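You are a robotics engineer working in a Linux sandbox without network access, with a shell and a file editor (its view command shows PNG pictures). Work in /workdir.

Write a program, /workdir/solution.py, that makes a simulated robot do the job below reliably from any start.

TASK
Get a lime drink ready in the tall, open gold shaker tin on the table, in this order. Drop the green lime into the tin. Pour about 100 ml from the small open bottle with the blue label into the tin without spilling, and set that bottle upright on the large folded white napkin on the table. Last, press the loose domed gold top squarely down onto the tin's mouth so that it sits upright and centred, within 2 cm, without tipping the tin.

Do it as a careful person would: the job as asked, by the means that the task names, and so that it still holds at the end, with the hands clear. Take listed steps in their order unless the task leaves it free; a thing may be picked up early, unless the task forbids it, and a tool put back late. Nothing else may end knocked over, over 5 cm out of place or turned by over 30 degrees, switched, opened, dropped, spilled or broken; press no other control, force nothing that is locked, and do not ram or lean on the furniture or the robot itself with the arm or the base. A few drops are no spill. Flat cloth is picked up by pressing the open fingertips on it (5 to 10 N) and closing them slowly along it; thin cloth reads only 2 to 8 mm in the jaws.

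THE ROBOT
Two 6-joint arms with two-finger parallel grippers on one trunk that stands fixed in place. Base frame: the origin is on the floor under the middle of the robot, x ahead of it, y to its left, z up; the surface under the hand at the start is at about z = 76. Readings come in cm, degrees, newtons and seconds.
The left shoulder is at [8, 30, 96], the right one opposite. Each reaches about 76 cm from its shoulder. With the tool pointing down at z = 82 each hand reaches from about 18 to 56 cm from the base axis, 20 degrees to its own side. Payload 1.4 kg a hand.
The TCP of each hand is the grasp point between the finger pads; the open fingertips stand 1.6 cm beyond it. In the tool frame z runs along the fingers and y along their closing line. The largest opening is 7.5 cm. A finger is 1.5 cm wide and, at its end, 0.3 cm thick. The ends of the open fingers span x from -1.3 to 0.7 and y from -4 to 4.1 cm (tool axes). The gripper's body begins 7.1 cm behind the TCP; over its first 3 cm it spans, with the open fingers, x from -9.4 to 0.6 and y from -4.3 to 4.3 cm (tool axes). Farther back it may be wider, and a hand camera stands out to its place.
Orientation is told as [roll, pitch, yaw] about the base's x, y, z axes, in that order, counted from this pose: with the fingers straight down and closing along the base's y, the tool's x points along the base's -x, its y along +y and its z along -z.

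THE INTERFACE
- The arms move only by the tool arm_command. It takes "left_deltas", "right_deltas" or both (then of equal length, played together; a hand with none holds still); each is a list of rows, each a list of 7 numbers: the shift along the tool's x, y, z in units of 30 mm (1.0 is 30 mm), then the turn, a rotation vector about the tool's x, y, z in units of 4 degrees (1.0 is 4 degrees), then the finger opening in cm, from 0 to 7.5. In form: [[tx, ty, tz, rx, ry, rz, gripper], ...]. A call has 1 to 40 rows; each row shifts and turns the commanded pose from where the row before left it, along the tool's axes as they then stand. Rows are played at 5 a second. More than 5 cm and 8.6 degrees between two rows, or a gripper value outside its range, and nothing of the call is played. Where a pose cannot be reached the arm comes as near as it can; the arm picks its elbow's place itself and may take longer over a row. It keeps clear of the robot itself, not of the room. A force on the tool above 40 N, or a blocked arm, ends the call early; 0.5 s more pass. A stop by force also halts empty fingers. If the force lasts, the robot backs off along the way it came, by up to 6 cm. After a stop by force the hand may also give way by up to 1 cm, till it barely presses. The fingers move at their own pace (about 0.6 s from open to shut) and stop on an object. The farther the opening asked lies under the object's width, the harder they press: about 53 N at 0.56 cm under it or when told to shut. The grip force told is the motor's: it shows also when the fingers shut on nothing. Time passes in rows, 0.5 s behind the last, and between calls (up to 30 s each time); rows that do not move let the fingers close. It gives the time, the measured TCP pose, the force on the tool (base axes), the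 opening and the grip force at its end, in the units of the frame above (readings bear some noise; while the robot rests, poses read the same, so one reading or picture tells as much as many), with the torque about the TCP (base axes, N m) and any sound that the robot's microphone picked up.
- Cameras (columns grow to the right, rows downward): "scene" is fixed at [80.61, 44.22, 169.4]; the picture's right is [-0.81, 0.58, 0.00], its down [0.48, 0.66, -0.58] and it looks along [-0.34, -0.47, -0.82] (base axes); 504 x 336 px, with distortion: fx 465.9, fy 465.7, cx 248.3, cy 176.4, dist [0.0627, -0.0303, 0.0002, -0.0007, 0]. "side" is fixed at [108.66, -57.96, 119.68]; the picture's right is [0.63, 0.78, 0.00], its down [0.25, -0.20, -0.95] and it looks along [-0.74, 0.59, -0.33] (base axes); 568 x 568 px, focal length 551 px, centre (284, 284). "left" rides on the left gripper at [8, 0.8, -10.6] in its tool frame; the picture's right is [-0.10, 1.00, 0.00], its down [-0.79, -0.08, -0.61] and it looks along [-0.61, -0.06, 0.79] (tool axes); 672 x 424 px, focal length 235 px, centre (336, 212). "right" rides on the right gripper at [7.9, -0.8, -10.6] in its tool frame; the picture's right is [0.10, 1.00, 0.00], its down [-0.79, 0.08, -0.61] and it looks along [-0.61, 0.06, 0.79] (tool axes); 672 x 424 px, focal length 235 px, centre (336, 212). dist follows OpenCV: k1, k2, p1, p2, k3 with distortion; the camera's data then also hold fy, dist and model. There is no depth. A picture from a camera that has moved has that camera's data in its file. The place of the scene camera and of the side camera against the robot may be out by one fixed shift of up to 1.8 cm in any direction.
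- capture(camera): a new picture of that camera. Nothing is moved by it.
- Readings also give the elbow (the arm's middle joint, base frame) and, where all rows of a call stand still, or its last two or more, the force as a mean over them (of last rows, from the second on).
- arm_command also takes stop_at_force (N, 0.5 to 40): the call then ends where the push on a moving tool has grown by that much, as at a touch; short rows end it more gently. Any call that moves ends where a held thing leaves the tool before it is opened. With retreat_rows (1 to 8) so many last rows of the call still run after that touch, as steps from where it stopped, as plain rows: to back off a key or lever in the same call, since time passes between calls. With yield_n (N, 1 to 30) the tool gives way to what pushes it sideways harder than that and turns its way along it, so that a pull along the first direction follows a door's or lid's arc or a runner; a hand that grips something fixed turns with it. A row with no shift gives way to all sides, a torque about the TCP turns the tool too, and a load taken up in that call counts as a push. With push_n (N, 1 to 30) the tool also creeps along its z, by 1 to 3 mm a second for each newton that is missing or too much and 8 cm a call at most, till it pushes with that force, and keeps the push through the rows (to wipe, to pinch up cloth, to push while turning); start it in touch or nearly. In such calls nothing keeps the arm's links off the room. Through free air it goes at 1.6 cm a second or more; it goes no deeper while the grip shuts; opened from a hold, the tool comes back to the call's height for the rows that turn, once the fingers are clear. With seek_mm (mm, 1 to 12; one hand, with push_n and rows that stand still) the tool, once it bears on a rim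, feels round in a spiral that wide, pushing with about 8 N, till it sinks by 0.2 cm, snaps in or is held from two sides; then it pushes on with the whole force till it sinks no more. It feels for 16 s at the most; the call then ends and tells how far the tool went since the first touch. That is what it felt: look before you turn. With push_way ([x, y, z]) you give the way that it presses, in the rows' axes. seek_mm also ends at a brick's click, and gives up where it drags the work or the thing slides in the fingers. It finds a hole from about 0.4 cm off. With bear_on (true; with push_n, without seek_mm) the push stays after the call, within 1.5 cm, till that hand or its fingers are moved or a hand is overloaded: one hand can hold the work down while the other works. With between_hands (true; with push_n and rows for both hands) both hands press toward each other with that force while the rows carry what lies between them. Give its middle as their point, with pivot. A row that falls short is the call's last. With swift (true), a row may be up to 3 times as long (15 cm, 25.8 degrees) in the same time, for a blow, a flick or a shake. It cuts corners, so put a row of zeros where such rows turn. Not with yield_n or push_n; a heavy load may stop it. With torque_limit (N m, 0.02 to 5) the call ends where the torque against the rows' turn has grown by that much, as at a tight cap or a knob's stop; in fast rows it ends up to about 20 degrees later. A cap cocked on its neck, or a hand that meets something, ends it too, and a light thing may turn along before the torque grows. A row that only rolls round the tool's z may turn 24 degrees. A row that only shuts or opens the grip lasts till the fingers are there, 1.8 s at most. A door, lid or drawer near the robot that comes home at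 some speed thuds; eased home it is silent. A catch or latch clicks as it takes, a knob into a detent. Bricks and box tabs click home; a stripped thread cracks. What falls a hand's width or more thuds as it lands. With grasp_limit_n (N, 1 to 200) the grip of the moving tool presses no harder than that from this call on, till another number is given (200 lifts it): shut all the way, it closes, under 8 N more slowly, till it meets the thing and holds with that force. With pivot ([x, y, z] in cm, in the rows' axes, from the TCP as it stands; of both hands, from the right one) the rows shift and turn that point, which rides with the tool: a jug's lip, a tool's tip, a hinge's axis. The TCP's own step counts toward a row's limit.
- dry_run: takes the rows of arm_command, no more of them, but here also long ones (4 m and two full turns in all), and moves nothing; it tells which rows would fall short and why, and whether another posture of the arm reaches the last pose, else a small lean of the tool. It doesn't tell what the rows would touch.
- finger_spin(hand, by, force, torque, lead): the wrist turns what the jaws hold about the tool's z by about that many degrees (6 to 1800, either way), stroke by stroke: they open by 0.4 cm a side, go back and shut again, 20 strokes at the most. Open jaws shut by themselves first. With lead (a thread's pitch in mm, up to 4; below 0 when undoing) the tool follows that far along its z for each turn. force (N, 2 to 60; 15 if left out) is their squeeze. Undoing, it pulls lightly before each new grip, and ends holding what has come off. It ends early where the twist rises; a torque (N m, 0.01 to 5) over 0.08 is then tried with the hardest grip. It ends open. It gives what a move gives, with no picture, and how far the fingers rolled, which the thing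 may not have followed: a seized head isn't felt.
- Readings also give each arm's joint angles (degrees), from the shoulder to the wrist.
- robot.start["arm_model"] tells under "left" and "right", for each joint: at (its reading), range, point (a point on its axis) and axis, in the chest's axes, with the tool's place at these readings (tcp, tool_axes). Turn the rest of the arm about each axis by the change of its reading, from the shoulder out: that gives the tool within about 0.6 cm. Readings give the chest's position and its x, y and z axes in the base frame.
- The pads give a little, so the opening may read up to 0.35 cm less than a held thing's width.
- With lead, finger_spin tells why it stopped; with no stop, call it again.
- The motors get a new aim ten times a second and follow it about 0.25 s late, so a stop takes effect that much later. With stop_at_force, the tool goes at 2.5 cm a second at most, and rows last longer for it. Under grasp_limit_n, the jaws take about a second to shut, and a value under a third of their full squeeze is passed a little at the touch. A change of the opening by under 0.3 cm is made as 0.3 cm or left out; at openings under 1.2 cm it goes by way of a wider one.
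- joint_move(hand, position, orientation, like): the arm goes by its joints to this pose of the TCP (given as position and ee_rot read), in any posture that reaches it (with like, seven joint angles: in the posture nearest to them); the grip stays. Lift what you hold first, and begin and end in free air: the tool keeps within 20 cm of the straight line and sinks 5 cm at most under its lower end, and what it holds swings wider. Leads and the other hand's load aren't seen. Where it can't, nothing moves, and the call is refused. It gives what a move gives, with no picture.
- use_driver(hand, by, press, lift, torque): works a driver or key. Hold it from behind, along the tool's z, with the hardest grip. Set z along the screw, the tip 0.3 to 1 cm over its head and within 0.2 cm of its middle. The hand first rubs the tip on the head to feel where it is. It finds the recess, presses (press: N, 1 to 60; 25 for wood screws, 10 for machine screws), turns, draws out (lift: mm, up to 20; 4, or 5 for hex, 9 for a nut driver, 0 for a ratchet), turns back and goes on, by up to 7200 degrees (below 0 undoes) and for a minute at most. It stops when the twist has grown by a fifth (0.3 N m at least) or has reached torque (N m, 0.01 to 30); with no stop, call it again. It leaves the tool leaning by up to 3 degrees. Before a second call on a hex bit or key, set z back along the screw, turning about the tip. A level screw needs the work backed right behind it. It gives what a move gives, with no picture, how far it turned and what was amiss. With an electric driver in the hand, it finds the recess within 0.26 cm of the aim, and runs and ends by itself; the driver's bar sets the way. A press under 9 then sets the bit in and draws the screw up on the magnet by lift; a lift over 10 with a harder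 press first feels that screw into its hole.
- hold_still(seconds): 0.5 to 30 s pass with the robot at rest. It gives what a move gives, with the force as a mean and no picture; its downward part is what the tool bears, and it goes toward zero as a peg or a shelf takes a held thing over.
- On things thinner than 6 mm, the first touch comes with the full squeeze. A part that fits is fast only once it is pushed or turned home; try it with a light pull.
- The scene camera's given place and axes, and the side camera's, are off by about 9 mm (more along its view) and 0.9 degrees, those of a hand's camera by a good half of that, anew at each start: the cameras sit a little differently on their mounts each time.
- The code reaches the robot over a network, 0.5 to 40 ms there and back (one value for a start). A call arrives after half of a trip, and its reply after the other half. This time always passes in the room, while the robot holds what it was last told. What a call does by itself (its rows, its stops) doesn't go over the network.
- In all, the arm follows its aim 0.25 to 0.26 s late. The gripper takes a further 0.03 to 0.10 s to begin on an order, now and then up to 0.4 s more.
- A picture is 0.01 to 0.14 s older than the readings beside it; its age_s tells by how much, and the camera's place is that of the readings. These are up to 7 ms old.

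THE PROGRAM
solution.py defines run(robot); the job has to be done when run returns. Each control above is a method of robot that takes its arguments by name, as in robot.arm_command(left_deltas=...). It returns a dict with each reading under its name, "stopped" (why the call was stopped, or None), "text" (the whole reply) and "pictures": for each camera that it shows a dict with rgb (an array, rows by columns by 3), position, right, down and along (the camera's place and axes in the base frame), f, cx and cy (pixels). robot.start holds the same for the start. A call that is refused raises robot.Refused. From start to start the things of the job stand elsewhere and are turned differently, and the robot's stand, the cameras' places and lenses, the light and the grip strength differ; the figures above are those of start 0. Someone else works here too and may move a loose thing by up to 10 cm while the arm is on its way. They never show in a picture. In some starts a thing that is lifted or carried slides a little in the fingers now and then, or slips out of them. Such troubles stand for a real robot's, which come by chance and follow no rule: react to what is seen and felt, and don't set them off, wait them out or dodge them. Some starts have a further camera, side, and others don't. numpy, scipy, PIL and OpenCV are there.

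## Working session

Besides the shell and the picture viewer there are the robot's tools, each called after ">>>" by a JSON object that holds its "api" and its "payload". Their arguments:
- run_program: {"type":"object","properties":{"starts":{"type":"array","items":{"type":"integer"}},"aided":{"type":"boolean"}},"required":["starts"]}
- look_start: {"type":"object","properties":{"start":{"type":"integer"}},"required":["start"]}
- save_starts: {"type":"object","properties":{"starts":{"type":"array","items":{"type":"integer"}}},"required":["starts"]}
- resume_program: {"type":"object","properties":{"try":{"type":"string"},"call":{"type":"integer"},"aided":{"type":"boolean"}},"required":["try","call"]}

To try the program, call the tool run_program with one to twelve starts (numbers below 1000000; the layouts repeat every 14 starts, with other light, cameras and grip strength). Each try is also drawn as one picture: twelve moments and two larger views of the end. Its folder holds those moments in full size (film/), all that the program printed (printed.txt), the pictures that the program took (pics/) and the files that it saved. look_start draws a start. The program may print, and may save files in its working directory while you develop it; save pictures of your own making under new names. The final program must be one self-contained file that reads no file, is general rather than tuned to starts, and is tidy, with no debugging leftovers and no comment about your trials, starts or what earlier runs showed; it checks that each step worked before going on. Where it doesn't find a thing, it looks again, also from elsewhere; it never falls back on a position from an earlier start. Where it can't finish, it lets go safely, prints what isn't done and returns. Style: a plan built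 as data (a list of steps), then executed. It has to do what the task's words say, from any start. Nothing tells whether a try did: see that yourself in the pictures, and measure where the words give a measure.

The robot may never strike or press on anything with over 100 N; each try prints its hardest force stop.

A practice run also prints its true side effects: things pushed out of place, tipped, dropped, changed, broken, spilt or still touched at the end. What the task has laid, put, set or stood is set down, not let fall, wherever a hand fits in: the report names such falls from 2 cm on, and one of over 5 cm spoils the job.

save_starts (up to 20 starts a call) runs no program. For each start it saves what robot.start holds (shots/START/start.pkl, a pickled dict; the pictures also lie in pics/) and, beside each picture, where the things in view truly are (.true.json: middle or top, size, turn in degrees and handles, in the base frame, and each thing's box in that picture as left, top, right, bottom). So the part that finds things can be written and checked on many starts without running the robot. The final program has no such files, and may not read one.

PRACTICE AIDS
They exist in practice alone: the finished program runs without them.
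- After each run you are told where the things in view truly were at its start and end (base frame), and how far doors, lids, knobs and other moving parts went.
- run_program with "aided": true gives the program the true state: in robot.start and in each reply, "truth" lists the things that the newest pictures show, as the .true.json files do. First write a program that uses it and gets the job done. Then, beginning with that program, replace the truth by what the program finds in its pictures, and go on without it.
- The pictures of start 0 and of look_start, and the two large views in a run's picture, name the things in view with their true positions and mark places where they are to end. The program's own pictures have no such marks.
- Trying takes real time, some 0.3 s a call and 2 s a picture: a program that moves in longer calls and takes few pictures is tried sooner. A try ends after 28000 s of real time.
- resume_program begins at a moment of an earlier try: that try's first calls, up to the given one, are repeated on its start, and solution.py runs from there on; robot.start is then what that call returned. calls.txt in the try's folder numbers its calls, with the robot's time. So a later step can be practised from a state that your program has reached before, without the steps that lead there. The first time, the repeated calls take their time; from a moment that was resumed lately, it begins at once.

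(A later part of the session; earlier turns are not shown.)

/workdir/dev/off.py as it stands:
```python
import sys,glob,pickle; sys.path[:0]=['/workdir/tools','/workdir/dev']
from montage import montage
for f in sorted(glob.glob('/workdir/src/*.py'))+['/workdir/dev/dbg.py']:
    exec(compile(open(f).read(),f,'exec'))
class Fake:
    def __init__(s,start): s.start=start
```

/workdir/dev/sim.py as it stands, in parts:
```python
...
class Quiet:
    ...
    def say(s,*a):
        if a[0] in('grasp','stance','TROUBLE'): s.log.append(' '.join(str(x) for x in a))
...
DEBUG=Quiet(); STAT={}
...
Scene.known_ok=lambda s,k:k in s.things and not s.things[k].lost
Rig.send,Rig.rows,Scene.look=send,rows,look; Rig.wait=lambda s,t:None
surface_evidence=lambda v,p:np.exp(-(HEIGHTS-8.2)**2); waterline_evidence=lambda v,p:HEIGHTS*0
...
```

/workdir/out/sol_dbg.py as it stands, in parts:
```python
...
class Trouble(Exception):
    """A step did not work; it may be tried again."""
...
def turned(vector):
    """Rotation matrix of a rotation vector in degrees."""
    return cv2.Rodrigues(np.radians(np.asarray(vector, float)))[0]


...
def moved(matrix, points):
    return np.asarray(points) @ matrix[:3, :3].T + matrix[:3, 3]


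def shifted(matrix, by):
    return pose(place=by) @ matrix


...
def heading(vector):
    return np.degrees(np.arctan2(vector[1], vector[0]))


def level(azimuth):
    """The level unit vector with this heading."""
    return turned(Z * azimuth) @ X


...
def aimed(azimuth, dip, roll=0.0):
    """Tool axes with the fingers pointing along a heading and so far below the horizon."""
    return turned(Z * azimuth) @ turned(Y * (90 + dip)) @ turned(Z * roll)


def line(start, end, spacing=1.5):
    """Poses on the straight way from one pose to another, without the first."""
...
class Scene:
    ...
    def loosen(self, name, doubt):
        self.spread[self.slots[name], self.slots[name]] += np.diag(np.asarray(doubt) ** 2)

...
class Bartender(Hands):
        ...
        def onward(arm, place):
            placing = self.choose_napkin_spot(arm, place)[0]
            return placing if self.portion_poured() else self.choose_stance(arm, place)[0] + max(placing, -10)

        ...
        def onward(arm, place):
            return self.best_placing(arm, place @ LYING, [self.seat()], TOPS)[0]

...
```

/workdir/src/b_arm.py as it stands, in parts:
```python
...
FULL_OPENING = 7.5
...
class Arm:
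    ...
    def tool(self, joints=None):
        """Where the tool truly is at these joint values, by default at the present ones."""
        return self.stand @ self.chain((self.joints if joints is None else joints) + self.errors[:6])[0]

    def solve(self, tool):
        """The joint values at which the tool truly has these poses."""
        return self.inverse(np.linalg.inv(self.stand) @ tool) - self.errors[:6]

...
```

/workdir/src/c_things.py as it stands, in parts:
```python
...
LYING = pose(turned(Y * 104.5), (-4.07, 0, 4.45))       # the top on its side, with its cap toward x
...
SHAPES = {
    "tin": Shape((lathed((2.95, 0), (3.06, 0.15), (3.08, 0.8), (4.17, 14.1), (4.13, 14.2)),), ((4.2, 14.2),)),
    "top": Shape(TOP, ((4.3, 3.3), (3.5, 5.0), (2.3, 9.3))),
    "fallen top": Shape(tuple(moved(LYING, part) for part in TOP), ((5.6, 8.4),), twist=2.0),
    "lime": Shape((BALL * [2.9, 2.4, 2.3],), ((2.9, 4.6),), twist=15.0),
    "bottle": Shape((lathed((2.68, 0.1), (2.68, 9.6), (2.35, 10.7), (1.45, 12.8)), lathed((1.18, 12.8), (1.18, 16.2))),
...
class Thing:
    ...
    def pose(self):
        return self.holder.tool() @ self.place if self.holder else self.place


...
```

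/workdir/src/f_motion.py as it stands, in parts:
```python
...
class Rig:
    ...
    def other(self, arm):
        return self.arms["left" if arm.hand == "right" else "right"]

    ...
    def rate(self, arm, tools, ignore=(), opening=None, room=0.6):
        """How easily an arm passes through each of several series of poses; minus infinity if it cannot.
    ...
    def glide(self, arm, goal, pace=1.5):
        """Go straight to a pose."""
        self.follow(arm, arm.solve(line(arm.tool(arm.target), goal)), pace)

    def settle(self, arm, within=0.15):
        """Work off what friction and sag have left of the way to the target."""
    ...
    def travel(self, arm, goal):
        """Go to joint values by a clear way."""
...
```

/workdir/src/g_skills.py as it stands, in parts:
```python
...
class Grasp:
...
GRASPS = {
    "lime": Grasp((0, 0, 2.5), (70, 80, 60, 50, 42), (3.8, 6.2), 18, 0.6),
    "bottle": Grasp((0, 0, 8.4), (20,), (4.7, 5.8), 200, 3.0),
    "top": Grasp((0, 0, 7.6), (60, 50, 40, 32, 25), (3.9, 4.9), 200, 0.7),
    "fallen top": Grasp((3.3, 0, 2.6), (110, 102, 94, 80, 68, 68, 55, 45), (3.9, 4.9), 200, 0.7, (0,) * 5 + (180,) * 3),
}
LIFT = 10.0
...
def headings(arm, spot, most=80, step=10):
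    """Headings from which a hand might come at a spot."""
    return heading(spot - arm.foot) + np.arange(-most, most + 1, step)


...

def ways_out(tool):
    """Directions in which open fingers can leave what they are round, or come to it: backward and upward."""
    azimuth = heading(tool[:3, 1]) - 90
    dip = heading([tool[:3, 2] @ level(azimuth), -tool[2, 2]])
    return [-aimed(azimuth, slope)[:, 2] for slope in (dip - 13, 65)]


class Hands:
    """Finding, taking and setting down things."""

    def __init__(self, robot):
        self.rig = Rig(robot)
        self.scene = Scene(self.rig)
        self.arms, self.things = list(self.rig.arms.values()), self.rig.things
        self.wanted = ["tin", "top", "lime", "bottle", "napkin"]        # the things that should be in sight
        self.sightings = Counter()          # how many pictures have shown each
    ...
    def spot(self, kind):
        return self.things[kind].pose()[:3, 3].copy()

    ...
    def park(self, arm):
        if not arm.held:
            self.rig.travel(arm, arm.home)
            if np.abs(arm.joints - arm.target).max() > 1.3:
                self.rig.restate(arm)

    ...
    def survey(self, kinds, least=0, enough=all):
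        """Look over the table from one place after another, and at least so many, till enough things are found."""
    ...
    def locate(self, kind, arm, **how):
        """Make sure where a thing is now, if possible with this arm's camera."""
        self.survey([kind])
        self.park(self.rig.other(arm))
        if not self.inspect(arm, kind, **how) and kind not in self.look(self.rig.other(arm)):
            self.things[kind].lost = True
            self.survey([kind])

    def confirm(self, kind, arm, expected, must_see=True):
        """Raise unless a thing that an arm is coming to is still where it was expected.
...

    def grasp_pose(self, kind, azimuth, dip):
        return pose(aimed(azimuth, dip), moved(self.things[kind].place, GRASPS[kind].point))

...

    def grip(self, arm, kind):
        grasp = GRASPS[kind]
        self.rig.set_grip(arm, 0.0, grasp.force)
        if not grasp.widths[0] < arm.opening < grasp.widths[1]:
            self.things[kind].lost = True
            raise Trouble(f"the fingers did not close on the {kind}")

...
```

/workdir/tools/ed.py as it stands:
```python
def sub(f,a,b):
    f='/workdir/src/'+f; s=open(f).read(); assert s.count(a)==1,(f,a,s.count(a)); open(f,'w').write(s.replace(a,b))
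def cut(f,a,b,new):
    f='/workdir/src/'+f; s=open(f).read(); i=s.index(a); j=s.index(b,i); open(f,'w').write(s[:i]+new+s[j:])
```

```bash
cd /workdir && python3 - <<'E'
import sys; sys.path.insert(0,'tools')
from ed import *
sub('g_skills.py','''    "fallen top": Grasp((3.3, 0, 2.6), (110, 102, 94, 80, 68, 68, 55, 45), (3.9, 4.9), 200, 0.7, (0,) * 5 + (180,) * 3),
''','''    "fallen top": Grasp((3.3, 0, 2.6), (110, 102, 94, 80, 70, 63, 80, 68, 55, 45, 38), (3.9, 4.9), 200, 0.7,
                        turns=(0,) * 6 + (180,) * 5),
''')
cut('g_skills.py','def ways_out(tool):','class Hands:','''def ways_out(tool):
    """Directions in which open fingers can leave what they are round, or come to it: backward and upward."""
    dip = heading([tool[:3, 2] @ level(heading(tool[:3, 1]) - 90), -tool[2, 2]])
    return [-tool[:3, :3] @ turned(Y * angle) @ Z for angle in (-13, 65 - dip)]


''')
cut('g_skills.py','    def grasp_pose(self','    def grip(self','''    def grasp_pose(self, kind, turn):
        return pose(turn, moved(self.things[kind].place, GRASPS[kind].point))

    def grasp_turns(self, arm, kind, rank):
        """The tool axes with which a thing might be gripped at one of its dips."""
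        grasp = GRASPS[kind]
        if not grasp.turns:
            return [aimed(azimuth, grasp.dips[rank]) for azimuth in headings(arm, self.spot(kind), 100, 5)]
        axis = (self.things[kind].place @ LYING)[:3, 2]
        return [turned(axis * lean) @ aimed(heading(axis) + grasp.turns[rank] + skew, grasp.dips[rank])
                for skew in (0, -8, 8) for lean in (0, -13, 13)]

    def choose_grasp(self, kind, onward):
        """The arm, tool axes and way out for a grasp; onward rates what the arm could then do with the thing."""
        options, place = [], self.things[kind].place
        for arm, rank in itertools.product(self.arms, range(len(GRASPS[kind].dips))):
            grasps = [self.grasp_pose(kind, turn) for turn in self.grasp_turns(arm, kind, rank)]
            choices = [(grasp, way, 0.3 * number) for grasp in grasps for number, way in enumerate(ways_out(grasp))]
            series = [[shifted(grasp, way * distance) for distance in (8, 6, 4, 2, 0)]
                      + [shifted(grasp, Z * height) for height in (3, 6, LIFT)] for grasp, way, _ in choices]
            scores = self.rig.rate(arm, series, (kind, "table", "arm"), FULL_OPENING) - 0.15 * rank
            scores -= [cost + 3 * abs(grasp[2, 1]) + bool(SHAPES[kind].twist) * (grasp[:3, 1] @ place[:3, 0]) ** 2
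                       for grasp, _, cost in choices]
            if np.isfinite(scores.max()):
                grasp, way, _ = choices[scores.argmax()]
                ease = max(onward(arm, np.linalg.inv(grasp) @ place), -30)
                options.append((scores.max() + ease, arm, grasp[:3, :3], way))
        if not options:
            raise Trouble(f"the {kind} cannot be gripped where it stands")
        return max(options, key=lambda option: option[0])[1:]

    def reach_for(self, kind, onward):
        """Bring the open fingers round a thing in short moves, looking after each; gives the arm."""
        self.survey([kind])
        looked = []
        while True:
            arm, turn, way = self.choose_grasp(kind, onward)
            if arm in looked:
                break
            self.locate(kind, arm, azimuth=heading(turn[:, 1]) - 90)
            looked.append(arm)
        DEBUG.say("grasp", kind, arm.hand, round(heading(turn[:, 1]) - 90), round(np.degrees(np.arcsin(-turn[2, 2]))), way)  #DBG
        self.park(self.rig.other(arm))
        expected = self.spot(kind)

        def short_of_it(distance):
            return shifted(self.grasp_pose(kind, turn), way * distance)

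        distances = [12, 8, 4.5, 2, 0]
        if not np.isfinite(self.rig.rate(arm, [[short_of_it(12), short_of_it(10)]], ("table",))[0]):
            distances.remove(12)
        self.rig.travel(arm, arm.solve(short_of_it(distances[0])))
        for distance in distances:
            self.rig.glide(arm, short_of_it(distance))
            if distance == 0:
                self.rig.settle(arm)
            self.scene.loosen(kind, [0, 0, 0, 0.1, 0.1, 0])
            self.confirm(kind, arm, expected)
            if not np.isfinite(self.rig.rate(arm, [line(arm.tool(), short_of_it(0))], (kind, "table"), room=0)[0]):
                raise Trouble(f"something is in the way to the {kind}")
        return arm

''')
E
python3 - <<'E'
exec(open('/workdir/dev/off.py').read())
for az,dip in ((10,20),(-120,110),(170,60)):
    print(ways_out(pose(aimed(az,dip))),[-aimed(az,s)[:,2] for s in (dip-13,65)])
E
sed -i 's/^Rig.send,Rig.rows,Scene.look=send,rows,look; /Rig.send,Rig.rows,Scene.look=send,rows,look; Rig.restate=lambda s,a:None; /' dev/sim.py
time OMP_NUM_THREADS=1 python3 dev/sim.py 0 "[0,1,2]" "range(14)"; time OMP_NUM_THREADS=1 python3 dev/sim.py 2 "[1,2,3]" "range(14)" | sed -E 's/\[\[.*\]\]//' | cut -c1-260
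```

```text
[array([-0.98, -0.17,  0.12]), array([-0.42, -0.07,  0.91])] [array([-0.98, -0.17,  0.12]), array([-0.42, -0.07,  0.91])]
[array([-0.06, -0.11,  0.99]), array([0.21, 0.37, 0.91])] [array([-0.06, -0.11,  0.99]), array([0.21, 0.37, 0.91])]
[array([ 0.67, -0.12,  0.73]), array([ 0.42, -0.07,  0.91])] [array([ 0.67, -0.12,  0.73]), array([ 0.42, -0.07,  0.91])]
42 tried 0 failed
(0, 14, 2)   True 4.2 242 TROUBLE fell at [46. 34. 76.] 114
(1, 15, 2)   False 7.4 275 TROUBLE fell at [56. 27. 76.] -54 | TROUBLE press the top onto the tin there is no clear way for the left arm | GAVE UP held=[None, None]
(2, 16, 2)   True 4.2 299 TROUBLE fell at [38. 15. 76.] -177 | TROUBLE press the top onto the tin the top lay the wrong way round
(3, 17, 2)   True 4.6 309 TROUBLE fell at [58. 30. 76.] -173 | TROUBLE press the top onto the tin the top lay the wrong way round
(4, 18, 2)   False 4.8 235 TROUBLE fell at [65. 11. 76.] -37 | TROUBLE press the top onto the tin the fallen top cannot be gripped where it stands | GAVE UP held=[None, None]
(5, 19, 2)   False 5.8 265 TROUBLE fell at [53. 17. 76.] 20 | TROUBLE press the top onto the tin there is no clear way for the left arm | GAVE UP held=[None, None]
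(6, 20, 2)   True 4.6 302 TROUBLE fell at [58. 30. 76.] -141 | TROUBLE press the top onto the tin the top lay the wrong way round
(7, 21, 2)   False 4.0 233 TROUBLE fell at [69. 19. 76.] 76 | TROUBLE press the top onto the tin the fallen top cannot be gripped where it stands | GAVE UP held=[None, None]
(8, 22, 2)   False 3.9 230 TROUBLE fell at [65. 28. 76.] 77 | TROUBLE press the top onto the tin the fallen top cannot be gripped where it stands | GAVE UP held=[None, None]
(9, 23, 2)   False 6.8 277 TROUBLE fell at [59. 17. 76.] -16 | TROUBLE press the top onto the tin there is no clear way for the left arm | GAVE UP held=[None, None]
(10, 24, 2)   True 3.4 236 TROUBLE fell at [53.  8. 76.] 146
(11, 25, 2)   False 3.9 204 TROUBLE fell at [56.  3. 76.] 30 | TROUBLE press the top onto the tin the fallen top cannot be gripped where it stands | GAVE UP held=[None, None]
(12, 26, 2)   True 4.7 310 TROUBLE fell at [69. 16. 76.] 105 | TROUBLE press the top onto the tin the top lay the wrong way round
(13, 27, 2)   True 4.9 301 TROUBLE fell at [58. 18. 76.] 53 | TROUBLE press the top onto the tin the top lay the wrong way round
(0, 28, 2)   True 4.4 301 TROUBLE fell at [53. 28. 76.] 21 | TROUBLE press the top onto the tin the top lay the wrong way round
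(1, 29, 2)   True 5.7 306 TROUBLE fell at [46. 18. 76.] 160 | TROUBLE press the top onto the tin the top lay the wrong way round
(2, 30, 2)   True 3.4 235 TROUBLE fell at [52. 17. 76.] 63
(3, 31, 2)   True 4.7 299 TROUBLE fell at [45. 27. 76.] -165 | TROUBLE press the top onto the tin the top lay the wrong way round
(4, 32, 2)   False 4.1 238 TROUBLE fell at [58.  0. 76.] -137 | TROUBLE press the top onto the tin the fallen top cannot be gripped where it stands | GAVE UP held=[None, None]
(5, 33, 2)   True 4.9 298 TROUBLE fell at [50. 19. 76.] 172 | TROUBLE press the top onto the tin the top lay the wrong way round
(6, 34, 2)   True 4.4 298 TROUBLE fell at [52. 23. 76.] 20 | TROUBLE press the top onto the tin the top lay the wrong way round
(7, 35, 2)   False 4.2 236 TROUBLE fell at [68. 17. 76.] 22 | TROUBLE press the top onto the tin the fallen top cannot be gripped where it stands | GAVE UP held=[None, None]
(8, 36, 2)   False 5.7 259 TROUBLE fell at [56. 31. 76.] 24 | TROUBLE press the top onto the tin there is no clear way for the left arm | GAVE UP held=[None, None]
(9, 37, 2)   False 4.1 239 TROUBLE fell at [62. 17. 76.] -51 | TROUBLE press the top onto the tin the fallen top cannot be gripped where it stands | GAVE UP held=[None, None]
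(10, 38, 2)   False 5.7 266 TROUBLE fell at [47.  7. 76.] -98 | TROUBLE press the top onto the tin there is no clear way for the left arm | GAVE UP held=[None, None]
(11, 39, 2)   False 4.1 246 TROUBLE fell at [59.  4. 76.] -150 | TROUBLE press the top onto the tin the fallen top cannot be gripped where it stands | GAVE UP held=[None, None]
(12, 40, 2)   False 4.3 244 TROUBLE fell at [63. 19. 76.] -69 | TROUBLE press the top onto the tin the fallen top cannot be gripped where it stands | GAVE UP held=[None, None]
(13, 41, 2)   True 4.5 308 TROUBLE fell at [57. 11. 76.] 130 | TROUBLE press the top onto the tin the top lay the wrong way round
(0, 42, 2)   True 3.8 248 TROUBLE fell at [49. 22. 76.] -67
(1, 43, 2)   True 4.6 302 TROUBLE fell at [56. 27. 76.] -153 | TROUBLE press the top onto the tin the top lay the wrong way round
(2, 44, 2)   True 3.2 236 TROUBLE fell at [39. 30. 76.] 145
(3, 45, 2)   True 4.9 302 TROUBLE fell at [49. 18. 76.] -175 | TROUBLE press the top onto the tin the top lay the wrong way round
(4, 46, 2)   False 4.3 243 TROUBLE fell at [67.  9. 76.] -18 | TROUBLE press the top onto the tin the fallen top cannot be gripped where it stands | GAVE UP held=[None, None]
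(5, 47, 2)   True 4.6 237 TROUBLE fell at [52. 23. 76.] 46
(6, 48, 2)   False 6.5 273 TROUBLE fell at [55. 23. 76.] -57 | TROUBLE press the top onto the tin there is no clear way for the left arm | GAVE UP held=[None, None]
(7, 49, 2)   True 4.1 231 TROUBLE fell at [57. 17. 76.] -106
(8, 50, 2)   True 3.4 240 TROUBLE fell at [49. 32. 76.] -46
(9, 51, 2)   True 6.3 306 TROUBLE fell at [68. 14. 76.] 173 | TROUBLE press the top onto the tin the top lay the wrong way round
(10, 52, 2)   True 3.3 234 TROUBLE fell at [51.  9. 76.] 52
(11, 53, 2)   False 4.8 232 TROUBLE fell at [56. 10. 76.] -147 | TROUBLE press the top onto the tin the fallen top cannot be gripped where it stands | GAVE UP held=[None, None]
(12, 54, 2)   True 5.6 248 TROUBLE fell at [61. 22. 76.] 90
(13, 55, 2)   True 3.6 245 TROUBLE fell at [57. 11. 76.] -118
42 tried 17 failed
real	1m16.907s
user	2m27.722s
sys	0m1.811s

real	1m39.692s
user	3m12.240s
sys	0m2.773s
```

```bash
cd /workdir; ls; wc -l src/*.py; cat src/a_head.py src/b_arm.py src/c_things.py
```

```text
dev
old
out
pics
runs
shots
solution.py
src
src_bak1
src_bak2
start0
tools
  113 src/a_head.py
  154 src/b_arm.py
   80 src/c_things.py
  261 src/d_vision.py
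  170 src/e_scene.py
   54 src/e_soda.py
  225 src/f_motion.py
  380 src/g_skills.py
  369 src/h_job.py
 1806 total
"""Get a lime drink ready: lime into the tin, 100 ml of soda after it, bottle onto the napkin, top onto the tin.

Things are found by fitting their known shapes to the pictures.  The same fits correct the arms' joint
offsets and the cameras' mounts, so that every move is planned in true coordinates.  The soda's level is
read from the pictures, and the bottle is tilted to the angle at which it keeps just 100 ml less.
Lengths are in cm, angles in degrees unless noted, poses are 4 x 4 matrices.
"""
import itertools
from collections import Counter
from collections.abc import Callable
from contextlib import suppress
from dataclasses import dataclass
from functools import lru_cache

import cv2
import numpy as np
from scipy.linalg import block_diag
from scipy.ndimage import uniform_filter1d
from scipy.spatial.distance import cdist
from scipy.spatial.transform import Rotation
import pickle, time  #DBG

TABLE_Z = 76.0
X, Y, Z = np.eye(3)


class Trouble(Exception):
    """A step did not work; it may be tried again."""


# ---------------------------------------------------------------------------------------------- geometry

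def pose(turn=None, place=(0, 0, 0)):
    matrix = np.eye(4)
    if turn is not None:
        matrix[:3, :3] = turn
    matrix[:3, 3] = place
    return matrix


def turned(vector):
    """Rotation matrix of a rotation vector in degrees."""
    return cv2.Rodrigues(np.radians(np.asarray(vector, float)))[0]


def turn_of(matrix):
    """Rotation vector in degrees of a rotation matrix or a pose."""
    return Rotation.from_matrix(matrix[..., :3, :3]).as_rotvec(degrees=True)


def nudge(change, about=np.zeros(3)):
    """The motion that turns by change[:3] about a point and then shifts by change[3:]."""
    turn = turned(change[:3])
    return pose(turn, about - turn @ about + change[3:])


def change_between(start, end):
    """The turn and shift, in the axes of one pose, that lead to another."""
    step = np.linalg.inv(start) @ end
    return np.r_[turn_of(step), step[:3, 3]]


def turning(axes, about, frame):
    """How a frame turns and shifts, in its own axes, per degree about each of these axes."""
    return np.c_[axes @ frame[:3, :3], np.radians(np.cross(axes, frame[:3, 3] - about)) @ frame[:3, :3]]


def nudging(pivot, frame):
    """How a frame turns and shifts, in its own axes, per unit of a nudge in the axes of another."""
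    axes = pivot[:3, :3].T
    return np.vstack([turning(axes, pivot[:3, 3], frame), np.c_[np.zeros((3, 3)), axes @ frame[:3, :3]]])


def moved(matrix, points):
    return np.asarray(points) @ matrix[:3, :3].T + matrix[:3, 3]


def shifted(matrix, by):
    return pose(place=by) @ matrix


def unit(vectors):
    return vectors / (np.linalg.norm(vectors, axis=-1, keepdims=True) + 1e-12)


def heading(vector):
    return np.degrees(np.arctan2(vector[1], vector[0]))


def level(azimuth):
    """The level unit vector with this heading."""
    return turned(Z * azimuth) @ X


def lean_of(matrix):
    """Angle between a thing's axis and the vertical."""
    return np.degrees(np.arccos(np.clip(matrix[2, 2], -1, 1)))


def aimed(azimuth, dip, roll=0.0):
    """Tool axes with the fingers pointing along a heading and so far below the horizon."""
    return turned(Z * azimuth) @ turned(Y * (90 + dip)) @ turned(Z * roll)


def line(start, end, spacing=1.5):
    """Poses on the straight way from one pose to another, without the first."""
    turn = turn_of(start[:3, :3].T @ end[:3, :3])
    shift = end[:3, 3] - start[:3, 3]
    count = int(max(np.linalg.norm(shift) / spacing, np.linalg.norm(turn) / (3 * spacing))) + 1
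    return np.array([pose(start[:3, :3] @ turned(turn * k), start[:3, 3] + shift * k)
                     for k in np.arange(1, count + 1) / count])


# ---------------------------------------------------------------------------------------------- the arms

FULL_OPENING = 7.5
FINGERTIPS = np.array([0.0, 0.0, 1.6])
JOINT_STIFFNESS = np.array([80.0, 80.0, 80.0, 10.0, 10.0, 10.0])      # N m per radian
HOME = np.array([20.0, 0.0, 80.0, 85.0, 0.0, 0.0])
# Likely size of an arm's errors: six joint offsets, its foot's tilt and shift, its camera's turn and shift.
ARM_DOUBT = np.array([0.6, 0.5, 0.6, 3.0, 2.0, 2.0] + [0.2, 0.2, 0.01] + [0.35] * 3 + [0.4] * 3 + [0.5] * 3)


def camera_pose(picture):
    u, _, v = np.linalg.svd(np.array([picture["right"], picture["down"], picture["along"]], float).T)
    return pose(u @ v, picture["position"])


def read_pose(reading, hand):
    turn = Rotation.from_euler("xyz", reading[hand + "_ee_rot"], degrees=True).as_matrix()
    return pose(turn @ aimed(0, 90), reading[hand + "_position"])


class Arm:
    """One arm's geometry, the errors found in it, and what it holds.

    Joint values are base swing, shoulder, elbow, wrist pitch, wrist yaw and roll, as the motors read them.
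    """

    def __init__(self, hand, start):
        model = start["arm_model"][hand]
        points = np.array(model["point"]) + start["chest position"]
        foot, shoulder, elbow, wrist = points[[0, 1, 3, 4]]
        tool = read_pose(start, hand)
        self.hand = hand
        self.inward = -np.sign(foot[1])
        self.foot = np.array([foot[0], foot[1], shoulder[2]])
        self.shoulder = np.linalg.norm((shoulder - foot)[:2])
        self.upper, self.fore = np.linalg.norm(elbow - shoulder), np.linalg.norm(wrist - elbow)
        bend = np.degrees(np.arccos(unit(elbow - shoulder) @ unit(wrist - elbow)))
        self.crook = model["at"][3] - bend
        self.link = 7.4
        self.tcp = np.array([4.42, 0.0, 16.6])
        ranges = np.array(model["range"])[[1, 3, 4, 5, 6]] - np.array([0, 0, 0, 90, 0])[:, None]
        self.limits = np.vstack([[-100, 100], ranges])
        self.limits[2, 0] = self.crook + 10
        self.rated_mount = np.linalg.inv(tool) @ camera_pose(start["pictures"][hand])
        self.rest = self.inverse(tool)
        self.home = HOME * [self.inward, 1, 1, 1, 1, 1]
        self.set_errors(np.zeros(len(ARM_DOUBT)))
        self.command = tool                 # the pose that the motors were last told
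        self.target = self.rest             # the joint values that this was meant to give
        self.joints = self.rest             # the joint values last read
        self.trim = np.zeros(6)             # what is added to a target against friction and sag
        self.load = np.zeros(3)             # the force that the tool is expected to bear ...
        self.load_point = np.zeros(3)       # ... at this point of the tool
        self.grip = self.opening = FULL_OPENING
        self.held = None
        self.width = 0.0                    # of what is held, where it was gripped
        self.slipped = False                # whether that has slid far in the fingers, or out of them
        self.tint = None                    # the table's colour in this arm's camera

    def chain(self, joints):
        """Tool poses, joint axes and points on the axes of an arm without errors."""
        swing, shoulder, elbow, pitch, yaw, roll = np.radians(np.moveaxis(joints, -1, 0))[..., None]
        out = np.cos(swing) * X + np.sin(swing) * Y
        across = np.cos(swing) * Y - np.sin(swing) * X

        def leaning(angle):
            return np.sin(angle) * out + np.cos(angle) * Z

        at_shoulder = self.foot + self.shoulder * out
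        at_elbow = at_shoulder + self.upper * leaning(shoulder)
        at_pitch = at_elbow + self.fore * leaning(shoulder + elbow - np.radians(self.crook))
        ahead, under = leaning(shoulder + elbow + pitch), leaning(shoulder + elbow + pitch + np.pi / 2)
        at_yaw = at_pitch + self.link * ahead
        along = np.cos(yaw) * ahead + np.sin(yaw) * across
        side = np.cos(yaw) * across - np.sin(yaw) * ahead
        tool = np.zeros(out.shape[:-1] + (4, 4))
        tool[..., :3, :3] = np.stack([np.cos(roll) * under + np.sin(roll) * side,
                                      np.cos(roll) * side - np.sin(roll) * under, along], -1)
        tool[..., :3, 3] = at_yaw + tool[..., :3, :3] @ self.tcp
        tool[..., 3, 3] = 1
        axes = np.stack([Z + 0 * out, across, across, across, -under, along], -2)
        points = np.stack([self.foot + 0 * out, at_shoulder, at_elbow, at_pitch, at_yaw, at_yaw], -2)
        return tool, axes, points

    def inverse(self, tool):
        """Joint values for tool poses of an arm without errors; NaN out of reach."""
        def dot(a, b):
            return (a * b).sum(-1)

        along = tool[..., :3, 2]
        at_yaw = tool[..., :3, 3] - tool[..., :3, :3] @ self.tcp - self.foot
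        out = unit(at_yaw * [1, 1, 0])
        across = np.cross(Z, out)
        ahead = unit(along - dot(along, across)[..., None] * across)
        wrist = at_yaw - self.link * ahead - self.shoulder * out
        cosine = (dot(wrist, wrist) - self.upper ** 2 - self.fore ** 2) / (2 * self.upper * self.fore)
        bend = np.arccos(np.where(np.abs(cosine) <= 1, cosine, np.nan))
        shoulder = (np.arctan2(dot(wrist, out), wrist[..., 2])
                    - np.arctan2(self.fore * np.sin(bend), self.upper + self.fore * np.cos(bend)))
        elbow = bend + np.radians(self.crook)
        pitch = (np.arctan2(dot(ahead, out), ahead[..., 2]) - shoulder - elbow + np.pi) % (2 * np.pi) - np.pi
        under = np.cross(across, ahead)
        roll = np.arctan2(dot(tool[..., :3, 0], np.cross(along, under)), dot(tool[..., :3, 0], under))
        return np.degrees(np.stack([np.arctan2(out[..., 1], out[..., 0]), shoulder, elbow, pitch,
                                    np.arcsin(np.clip(dot(along, across), -1, 1)), roll], -1))

    def set_errors(self, errors):
        """The joint offsets are counted so that they turn the tool at its rest pose without shifting it."""
        self.errors = errors
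        drift = (self.chain(self.rest + errors[:6])[0] - self.chain(self.rest)[0])[:3, 3]
        self.stand = shifted(nudge(errors[6:12], self.foot), -drift)
        self.mount = nudge(errors[12:], FINGERTIPS) @ self.rated_mount

    def tool(self, joints=None):
        """Where the tool truly is at these joint values, by default at the present ones."""
        return self.stand @ self.chain((self.joints if joints is None else joints) + self.errors[:6])[0]

    def solve(self, tool):
        """The joint values at which the tool truly has these poses."""
        return self.inverse(np.linalg.inv(self.stand) @ tool) - self.errors[:6]

    def slopes(self, frame):
        """How a frame that rides with the camera would move with each of the errors."""
        tool, axes, points = self.chain(self.joints + self.errors[:6])
        rest, rest_axes, rest_points = self.chain(self.rest + self.errors[:6])
        drift = np.radians(np.cross(rest_axes, rest[:3, 3] - rest_points)) @ frame[:3, :3]
        return np.vstack([turning(axes, moved(self.stand, points), frame) - np.c_[np.zeros((6, 3)), drift],
                          nudging(pose(place=self.foot), frame),
                          nudging(self.stand @ tool @ pose(place=FINGERTIPS), frame)])

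    def sag(self, joints):
        """How far the soft joints give way under the expected load."""
        tool, axes, points = self.chain(joints)
        lever = (tool[..., :3, :3] @ self.load_point + tool[..., :3, 3])[..., None, :] - points
        return np.degrees((np.cross(lever, self.load) * axes).sum(-1) / 100 / JOINT_STIFFNESS)

    def slack(self, joints):
        """The least room that any joint has left to its limit; very low out of reach."""
        room = np.minimum(joints - self.limits[:, 0], self.limits[:, 1] - joints).min(-1)
        return np.nan_to_num(room, nan=-90.0)

    def from_upper_arm(self, joints, points):
        """How far points are from the upper arm's axis, for each set of joint values."""
        ends = moved(self.stand, self.chain(joints + self.errors[:6])[2][..., None, 1:3, :])
        offsets, along = points - ends[..., 0, :], unit(ends[..., 1, :] - ends[..., 0, :])
        return np.linalg.norm(offsets - along * (offsets * along).sum(-1, keepdims=True).clip(0, self.upper), axis=-1)

    def looking(self, eye, spot, roll=0.0):
        """The tool pose that has the camera at a place, and a spot in the free part of its picture."""
        sight = np.asarray(spot, float) - eye
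        turn = aimed(heading(sight), np.degrees(np.arcsin(-unit(sight)[2]))) @ turned(Z * roll) @ turned(Y * 20)
        return pose(turn, eye - turn @ self.mount[:3, 3])


# ---------------------------------------------------------------------------------------------- the things

def lathed(*profile):
    """Points on the rings (radius, height) of a turned body."""
    around = np.exp(2j * np.pi * np.arange(48) / 48)
    return np.vstack([np.c_[r * around.real, r * around.imag, np.full(48, z)] for r, z in profile])


@dataclass(frozen=True, eq=False)
class Shape:
    """A kind of thing, standing on the origin."""
    parts: tuple            # clouds of points whose convex hulls make it up
    drums: tuple            # (radius, height) of upright cylinders that enclose it
    twist: float = 0.0      # how well, if at all, its outline shows how it is turned about its axis
    rings: tuple = ()       # for glass, (radius, height, faintness) of the lines that show within its outline

    @property
    def height(self):
        return max(part[:, 2].max() for part in self.parts)


LABEL = (2.4, 7.4)          # heights of the edges of the bottle's label, which goes half way round
BALL = lathed(*[(np.sin(a), 1 - np.cos(a)) for a in np.linspace(0.05, np.pi - 0.05, 17)])
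TOP = (lathed((4.0, 0), (4.0, 0.9)),
       lathed((4.24, 0.9), (4.26, 1.1), (4.08, 2.2), (3.76, 3.25), (3.15, 4.35), (2.5, 5.15), (2.0, 5.7)),
       lathed((2.25, 5.7), (2.25, 8.65), (2.05, 9.0), (1.2, 9.26), (0.1, 9.33)))
LYING = pose(turned(Y * 104.5), (-4.07, 0, 4.45))       # the top on its side, with its cap toward x
TOPS = ("fallen top", "top")
SHAPES = {
    "tin": Shape((lathed((2.95, 0), (3.06, 0.15), (3.08, 0.8), (4.17, 14.1), (4.13, 14.2)),), ((4.2, 14.2),)),
    "top": Shape(TOP, ((4.3, 3.3), (3.5, 5.0), (2.3, 9.3))),
    "fallen top": Shape(tuple(moved(LYING, part) for part in TOP), ((5.6, 8.4),), twist=2.0),
    "lime": Shape((BALL * [2.9, 2.4, 2.3],), ((2.9, 4.6),), twist=15.0),
    "bottle": Shape((lathed((2.68, 0.1), (2.68, 9.6), (2.35, 10.7), (1.45, 12.8)), lathed((1.18, 12.8), (1.18, 16.2))),
                    ((2.7, 11.5), (1.6, 16.2)),
                    rings=((1.15, 16.25, 2), (1.15, 13.1, 2), (2.7, LABEL[1], 3), (2.7, LABEL[0], 4), (2.6, 0.8, 3))),
    "napkin": Shape((np.array(list(itertools.product((-8.2, 8.2), (-8.2, 8.2), (0, 0.4)))),), (), twist=1.0),
}


@dataclass(eq=False)
class Thing:
    """A thing for as long as it stays in one place: in the base frame, or in the tool frame of its holder."""
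    kind: str
    place: np.ndarray
    holder: Arm = None
    lost: bool = False      # it was last known here, but has to be looked for

    def pose(self):
        return self.holder.tool() @ self.place if self.holder else self.place


LINK_BALLS = 8              # so many balls fill the forearm and the wrist


def gripper_balls(opening):
    """Balls (x, y, z, radius) in the tool frame that fill the hand and its camera."""
    finger = [(-0.3, -0.1, 0.8, 0.9), (-0.7, 0.0, -1.3, 1.4), (-1.0, 0.4, -3.7, 1.7), (-3.7, 0.2, -4.2, 1.8),
              (-0.3, 1.5, -6.0, 1.3), (-3.0, 0.8, -6.2, 1.8), (-5.6, 0.3, -6.2, 1.8), (-8.2, 0.0, -6.0, 1.8)]
    fingers = [(x, side * (opening / 2 + y), z, r) for side in (-1, 1) for x, y, z, r in finger]
    plate = [(x, y, -8.4, 1.8) for x in (-1.0, -4.4, -7.8) for y in (-2.7, 0, 2.7)]
    motors = [(-4.4, 0, z, 3.2) for z in (-11, -14, -17)]
    camera = [(1.0, 0, -13.0, 1.5), (4.5, 0, -12.5, 1.6), (8.8, 0, -11.7, 2.1)]
    return np.array(fingers + plate + motors + camera)


def arm_balls(arm, joints, opening=None, bare=False):
    """Middles and radii of balls that fill the hand, unless bare what it holds, and the arm up to its elbow."""
    balls = gripper_balls(arm.opening if opening is None else opening)
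    if arm.held and not bare:
        fill = [(0, 0, z, r) for r, height in SHAPES[arm.held.kind].drums
                for z in np.linspace(min(r, height / 2), max(height - r, height / 2), 4)]
        balls = np.vstack([balls, np.c_[moved(arm.held.place, np.array(fill)[:, :3]), np.array(fill)[:, 3]]])
    tool, axes, points = arm.chain(joints + arm.errors[:6])
    hand = balls[:, :3] @ np.swapaxes(tool[..., :3, :3], -1, -2) + tool[..., None, :3, 3]
    elbow, pitch, yaw = (points[..., k, :] for k in (2, 3, 4))
    links = [elbow + (pitch - elbow) * k for k in np.linspace(0, 1, LINK_BALLS - 2)]
    links += [yaw + axes[..., 4, :] * 6.5, (pitch + yaw) / 2 + axes[..., 4, :] * 5]
    middles = np.concatenate([hand, np.stack(links, -2)], -2)
    return moved(arm.stand, middles), np.r_[balls[:, 3], np.full(LINK_BALLS, 4.0)]
```

```bash
cd /workdir; cat src/f_motion.py
```

```text
# ---------------------------------------------------------------------------------------------- moving

BENCH_FRONT, BENCH_TOP = 15.0, 90.0         # the beam that the arms stand on
FAR_SIDE = 71.0                             # beyond it may stand tall things that are not kept track of
MOST_LEAD = 4.0                             # a command much farther ahead of the tool counts as a blocked arm
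# The margins that a route should keep, and how fast they should grow per cm from its ends.
MARGINS, GROWTH = np.array([4.0, 14.0, 0.0]), np.array([0.15, 0.35, 0.0])


def joint_line(start, end):
    return np.linspace(start, end, int(np.abs(end - start).max() / 3) + 2)


class Rig:
    """Moves the arms along paths of joint values, clear of the things that are known."""

    def __init__(self, robot):
        self.robot = robot
        self.arms = {hand: Arm(hand, robot.start) for hand in ("left", "right")}
        self.things = {}
        self.thuds = 0
        self.setbacks = 0                   # how often the present step has gone wrong
        self.chance = np.random.default_rng(0)
        self.note(robot.start)

    def note(self, reading):
        self.reading = reading
        self.thuds += "thud" in reading.get("text", "")
        for hand, arm in self.arms.items():
            arm.joints = arm.inverse(read_pose(reading, hand))
            arm.opening = reading[hand + "_grip_width"]

    def other(self, arm):
        return self.arms["left" if arm.hand == "right" else "right"]

    def gap(self, points, ignore=()):
        """How far points are from the bench, the table and the things that stand on it."""
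        gaps = [np.maximum(points[..., 0] - BENCH_FRONT, points[..., 2] - BENCH_TOP)]
        if "table" not in ignore:
            gaps.append(points[..., 2] - TABLE_Z)
        for kind, thing in self.things.items():
            if kind not in ignore and not thing.holder:
                offset = points - thing.place[:3, 3]
                for radius, height in SHAPES[kind].drums:
                    beside, above = np.hypot(offset[..., 0], offset[..., 1]) - radius, offset[..., 2] - height
                    gaps.append(np.hypot(beside.clip(0), above.clip(0)) + np.maximum(beside, above).clip(None, 0))
        return np.min(gaps, 0)

    def margins(self, arm, joints, ignore=(), opening=None):
        """For each set of joint values: an arm's gap to all else, its height over the table, its way to the far side.

        Besides kinds of things, ignore may name the table, the arm's load, and the other arm, which is then
        taken to be parked.
        """
        middles, radii = arm_balls(arm, joints, opening, bare="load" in ignore)
        other = self.other(arm)
        other_middles, other_radii = arm_balls(other, other.home if "arm" in ignore else other.joints)
        apart = (cdist(middles.reshape(-1, 3), other_middles) - other_radii - 1.5).min(-1).reshape(middles.shape[:-1])
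        hand = np.s_[..., :-LINK_BALLS]
        apart[hand] = np.minimum(apart, arm.from_upper_arm(joints, middles) - 5.2)[hand]
        margins = np.stack([np.minimum(self.gap(middles, ignore), apart), middles[..., 2] - TABLE_Z,
                            FAR_SIDE - middles[..., 0]], -1)
        return np.nan_to_num((margins - radii[:, None]).min(-2), nan=-99.0)

    def rate(self, arm, tools, ignore=(), opening=None, room=0.6):
        """How easily an arm passes through each of several series of poses; minus infinity if it cannot.

        After setbacks chance has a say, so that other ways get tried.
        """
        joints = arm.solve(np.asarray(tools))
        slack, (gap, _, short) = arm.slack(joints).min(-1), self.margins(arm, joints, ignore, opening).min(-2).T
        reach_left = (arm.upper + arm.fore) * (1 - np.cos(np.radians(joints[..., 2] - arm.crook) / 2)).min(-1)
        ease = (np.minimum(gap, 3) + 0.1 * np.minimum(slack, 3 * reach_left).clip(None, 15) + 0.15 * np.minimum(short, 0)
                - 0.01 * np.abs(joints[..., 4]).mean(-1) + 0.25 * self.setbacks * self.chance.random(len(joints)))
        return np.where((slack > 2.5) & (gap > room), ease, -np.inf)

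    def rows(self, arm, path, pace):
        """Rows that lead an arm along a path, softly at both ends; pace is the longest row in cm."""
        path = np.vstack([arm.target, path])
        tools = arm.chain(path)[0]
        turns = np.linalg.norm(turn_of(np.swapaxes(tools[:-1, :3, :3], 1, 2) @ tools[1:, :3, :3]), axis=1)
        shifts = np.linalg.norm(np.diff(tools[:, :3, 3], axis=0), axis=1)
        way = np.r_[0, np.cumsum(np.maximum(shifts, turns / 1.8) + 1e-6)]
        time = np.linspace(0, 1, int(1.5 * way[-1] / pace) + 3)[1:]
        share = time ** 2 * (3 - 2 * time)
        targets = np.stack([np.interp(share * way[-1], way, column) for column in path.T], 1)
        lag = arm.inverse(arm.command) - (arm.target + arm.trim - arm.sag(arm.target))
        rows = []
        for command in arm.chain(targets + arm.trim - arm.sag(targets) + np.outer(1 - share, lag))[0]:
            step = np.linalg.inv(arm.command) @ command
            count = int(max(np.linalg.norm(step[:3, 3]) / 4.8, np.linalg.norm(turn_of(step)) / 8.4)) + 1
            part = turn_of(step) / count
            rows += [[*(turned(-k * part) @ step[:3, 3] / count / 3), *(part / 4), arm.grip] for k in range(count)]
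            arm.command = command
        arm.target = path[-1]
        return rows

    def send(self, arm, rows, **options):
        for first in range(0, len(rows), 40):
            deltas = {arm.hand + "_deltas": np.array(rows[first:first + 40]).tolist()}
            try:
                self.note(self.robot.arm_command(**deltas, **options))
                stopped = self.reading["stopped"]
            except self.robot.Refused as refusal:
                stopped = str(refusal)
            if stopped:
                arm.command = arm.chain(arm.joints)[0]
                arm.target, arm.trim = arm.joints, np.zeros(6)
                arm.slipped |= "left the tool" in stopped
                raise Trouble(stopped)

    def wait(self, seconds):
        self.note(self.robot.hold_still(seconds=seconds))

    def follow(self, arm, path, pace=4.0):
        """Go along a path of joint values and come to rest."""
        if arm.slack(np.asarray(path)).min() < min(0, arm.slack(arm.target)) - 1:
            raise Trouble(f"the {arm.hand} arm cannot reach that far")
        self.send(arm, self.rows(arm, path, pace) + [[0] * 6 + [arm.grip]])
        DEBUG.move(self, arm, path)  #DBG
        if arm.held and not arm.slipped and arm.opening < arm.width - 0.7:
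            arm.slipped = True
            raise Trouble(f"the {arm.held.kind} has slipped in the fingers")
        if np.abs(arm.joints - arm.target).max() > 6:
            self.relax(arm)
            raise Trouble(f"the {arm.hand} arm is held up")

    def relax(self, arm):
        """Stop straining toward the target and stay where the arm has got to."""
        arm.target, arm.trim = arm.joints, np.zeros(6)
        self.send(arm, self.rows(arm, [arm.target], 1.0))

    def restate(self, arm):
        """Tell the motors their pose outright: rows that fell short have not added up to it."""
        turn = Rotation.from_matrix(arm.command[:3, :3] @ aimed(0, 90).T).as_euler("xyz", degrees=True)
        with suppress(self.robot.Refused):
            self.note(self.robot.joint_move(hand=arm.hand, position=arm.command[:3, 3].tolist(), orientation=turn.tolist(),
                                            like=list(self.reading[arm.hand + "_joint angles"])))
        DEBUG.say("LAG restated", arm.joints - arm.target)  #DBG

    def glide(self, arm, goal, pace=1.5):
        """Go straight to a pose."""
        self.follow(arm, arm.solve(line(arm.tool(arm.target), goal)), pace)

    def settle(self, arm, within=0.15):
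        """Work off what friction and sag have left of the way to the target."""
        for _ in range(4):
            miss = np.linalg.inv(arm.tool()) @ arm.tool(arm.target)
            if np.linalg.norm(miss[:3, 3]) < within and np.linalg.norm(turn_of(miss)) < 5 * within:
                break
            arm.trim = arm.trim + 0.8 * (arm.target - arm.joints)
            self.follow(arm, [arm.target])

    def lower(self, arm, most):
        """Go down in short steps till the hand stays behind, which means that its load stands on something."""
        for _ in range(int(most / 0.5)):
            DEBUG.say("   lower", (arm.tool() - arm.tool(arm.target))[:3, 3])  #DBG
            if (arm.tool() - arm.tool(arm.target))[2, 3] > 0.7:
                return
            self.glide(arm, shifted(arm.tool(arm.target), -0.5 * Z))

    def press(self, arm, point, force):
        """Press straight down at a point for a moment, by leading the soft joints as far as they give way."""
        arm.load, arm.load_point = Z * force, moved(np.linalg.inv(arm.tool()), point)
        lead = np.linalg.norm((arm.tool(arm.target - arm.sag(arm.target)) - arm.tool(arm.target))[:3, 3])
        with suppress(Trouble):
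            for share in (0.5, 1.0, 0.0):
                arm.load = Z * force * share * min(1, MOST_LEAD / lead)
                self.follow(arm, [arm.target])
                DEBUG.say("top pressed", arm.load, lead, self.reading[arm.hand + "_ft_force"])  #DBG
        arm.load = np.zeros(3)
        self.relax(arm)

    def set_grip(self, arm, opening, force=200):
        arm.grip = opening
        self.send(arm, [[0] * 6 + [opening]] * 6, grasp_limit_n=force)

    @staticmethod
    def stopovers(arm, joints, upright):
        """These joint values, and others above, inward or aside of them from which the way may be freer."""
        tool = arm.tool(joints)
        inward = unit((arm.foot - tool[:3, 3]) * [1, 1, 0])
        stops = arm.solve(np.array([
            nudge(np.r_[Z * swing, 0, 0, 0], arm.foot) @ shifted(tool, Z * up + inward * back)
            for up, back, swing in itertools.product((0, 6, 14), (0, 6, 15), (0, -14, 14))][1:]))
        if not upright:
            stops = np.vstack([stops, arm.home, np.r_[joints[0], arm.home[1:]], np.r_[joints[0], arm.home[1:3], joints[3:]]])
        return np.vstack([joints, stops[arm.slack(stops) > 1]])

    def route(self, arm, goal):
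        """The legs of a clear way to joint values, or None; the bottle is only turned about the vertical."""
        ends, upright = np.array([arm.target, goal]), arm.held is not None and arm.held.kind == "bottle"
        tips, at_ends = arm.tool(ends)[:, :3, 3], self.margins(arm, ends)
        if at_ends[1, 0] < 0.3 or arm.slack(goal) < 0:
            return None
        outs, ins = (self.stopovers(arm, end, upright) for end in ends)
        stops, last = np.vstack([outs, ins]), len(outs)

        @lru_cache(None)
        def leg(one, other, care):
            start, end = stops[one], stops[other]
            path = arm.solve(line(arm.tool(start), arm.tool(end))) if upright else joint_line(start, end)
            if arm.slack(path).min() < min(0, arm.slack(arm.target)) - 0.5:
                return None
            away = cdist(arm.tool(path)[:, :3, 3], tips)[..., None]
            wanted = np.minimum(care * MARGINS, (at_ends - 0.3 + care * GROWTH * away).min(1))
            return path if (self.margins(arm, path) >= wanted).all() else None

        lengths = cdist(stops, stops)
        lengths += 15 * (lengths > 0)
        ways = sorted(itertools.product(range(last), range(last, len(stops))),
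                      key=lambda way: lengths[0, way[0]] + lengths[way] + lengths[way[1], last])
        for care, (out, back) in itertools.product((1, 0.4), ways):
            if all(leg(*pair, care) is not None for pair in ((0, out), (back, last), (out, back))):
                return [leg(*pair, care) for pair in ((0, out), (out, back), (back, last)) if lengths[pair] > 0]
        return None

    def travel(self, arm, goal):
        """Go to joint values by a clear way."""
        legs = self.route(arm, goal)
        if legs is None:
            raise Trouble(f"there is no clear way for the {arm.hand} arm")
        arm.trim = np.zeros(6)
        for path in legs:
            self.follow(arm, path, 2.5 if arm.held else 4.0)
```

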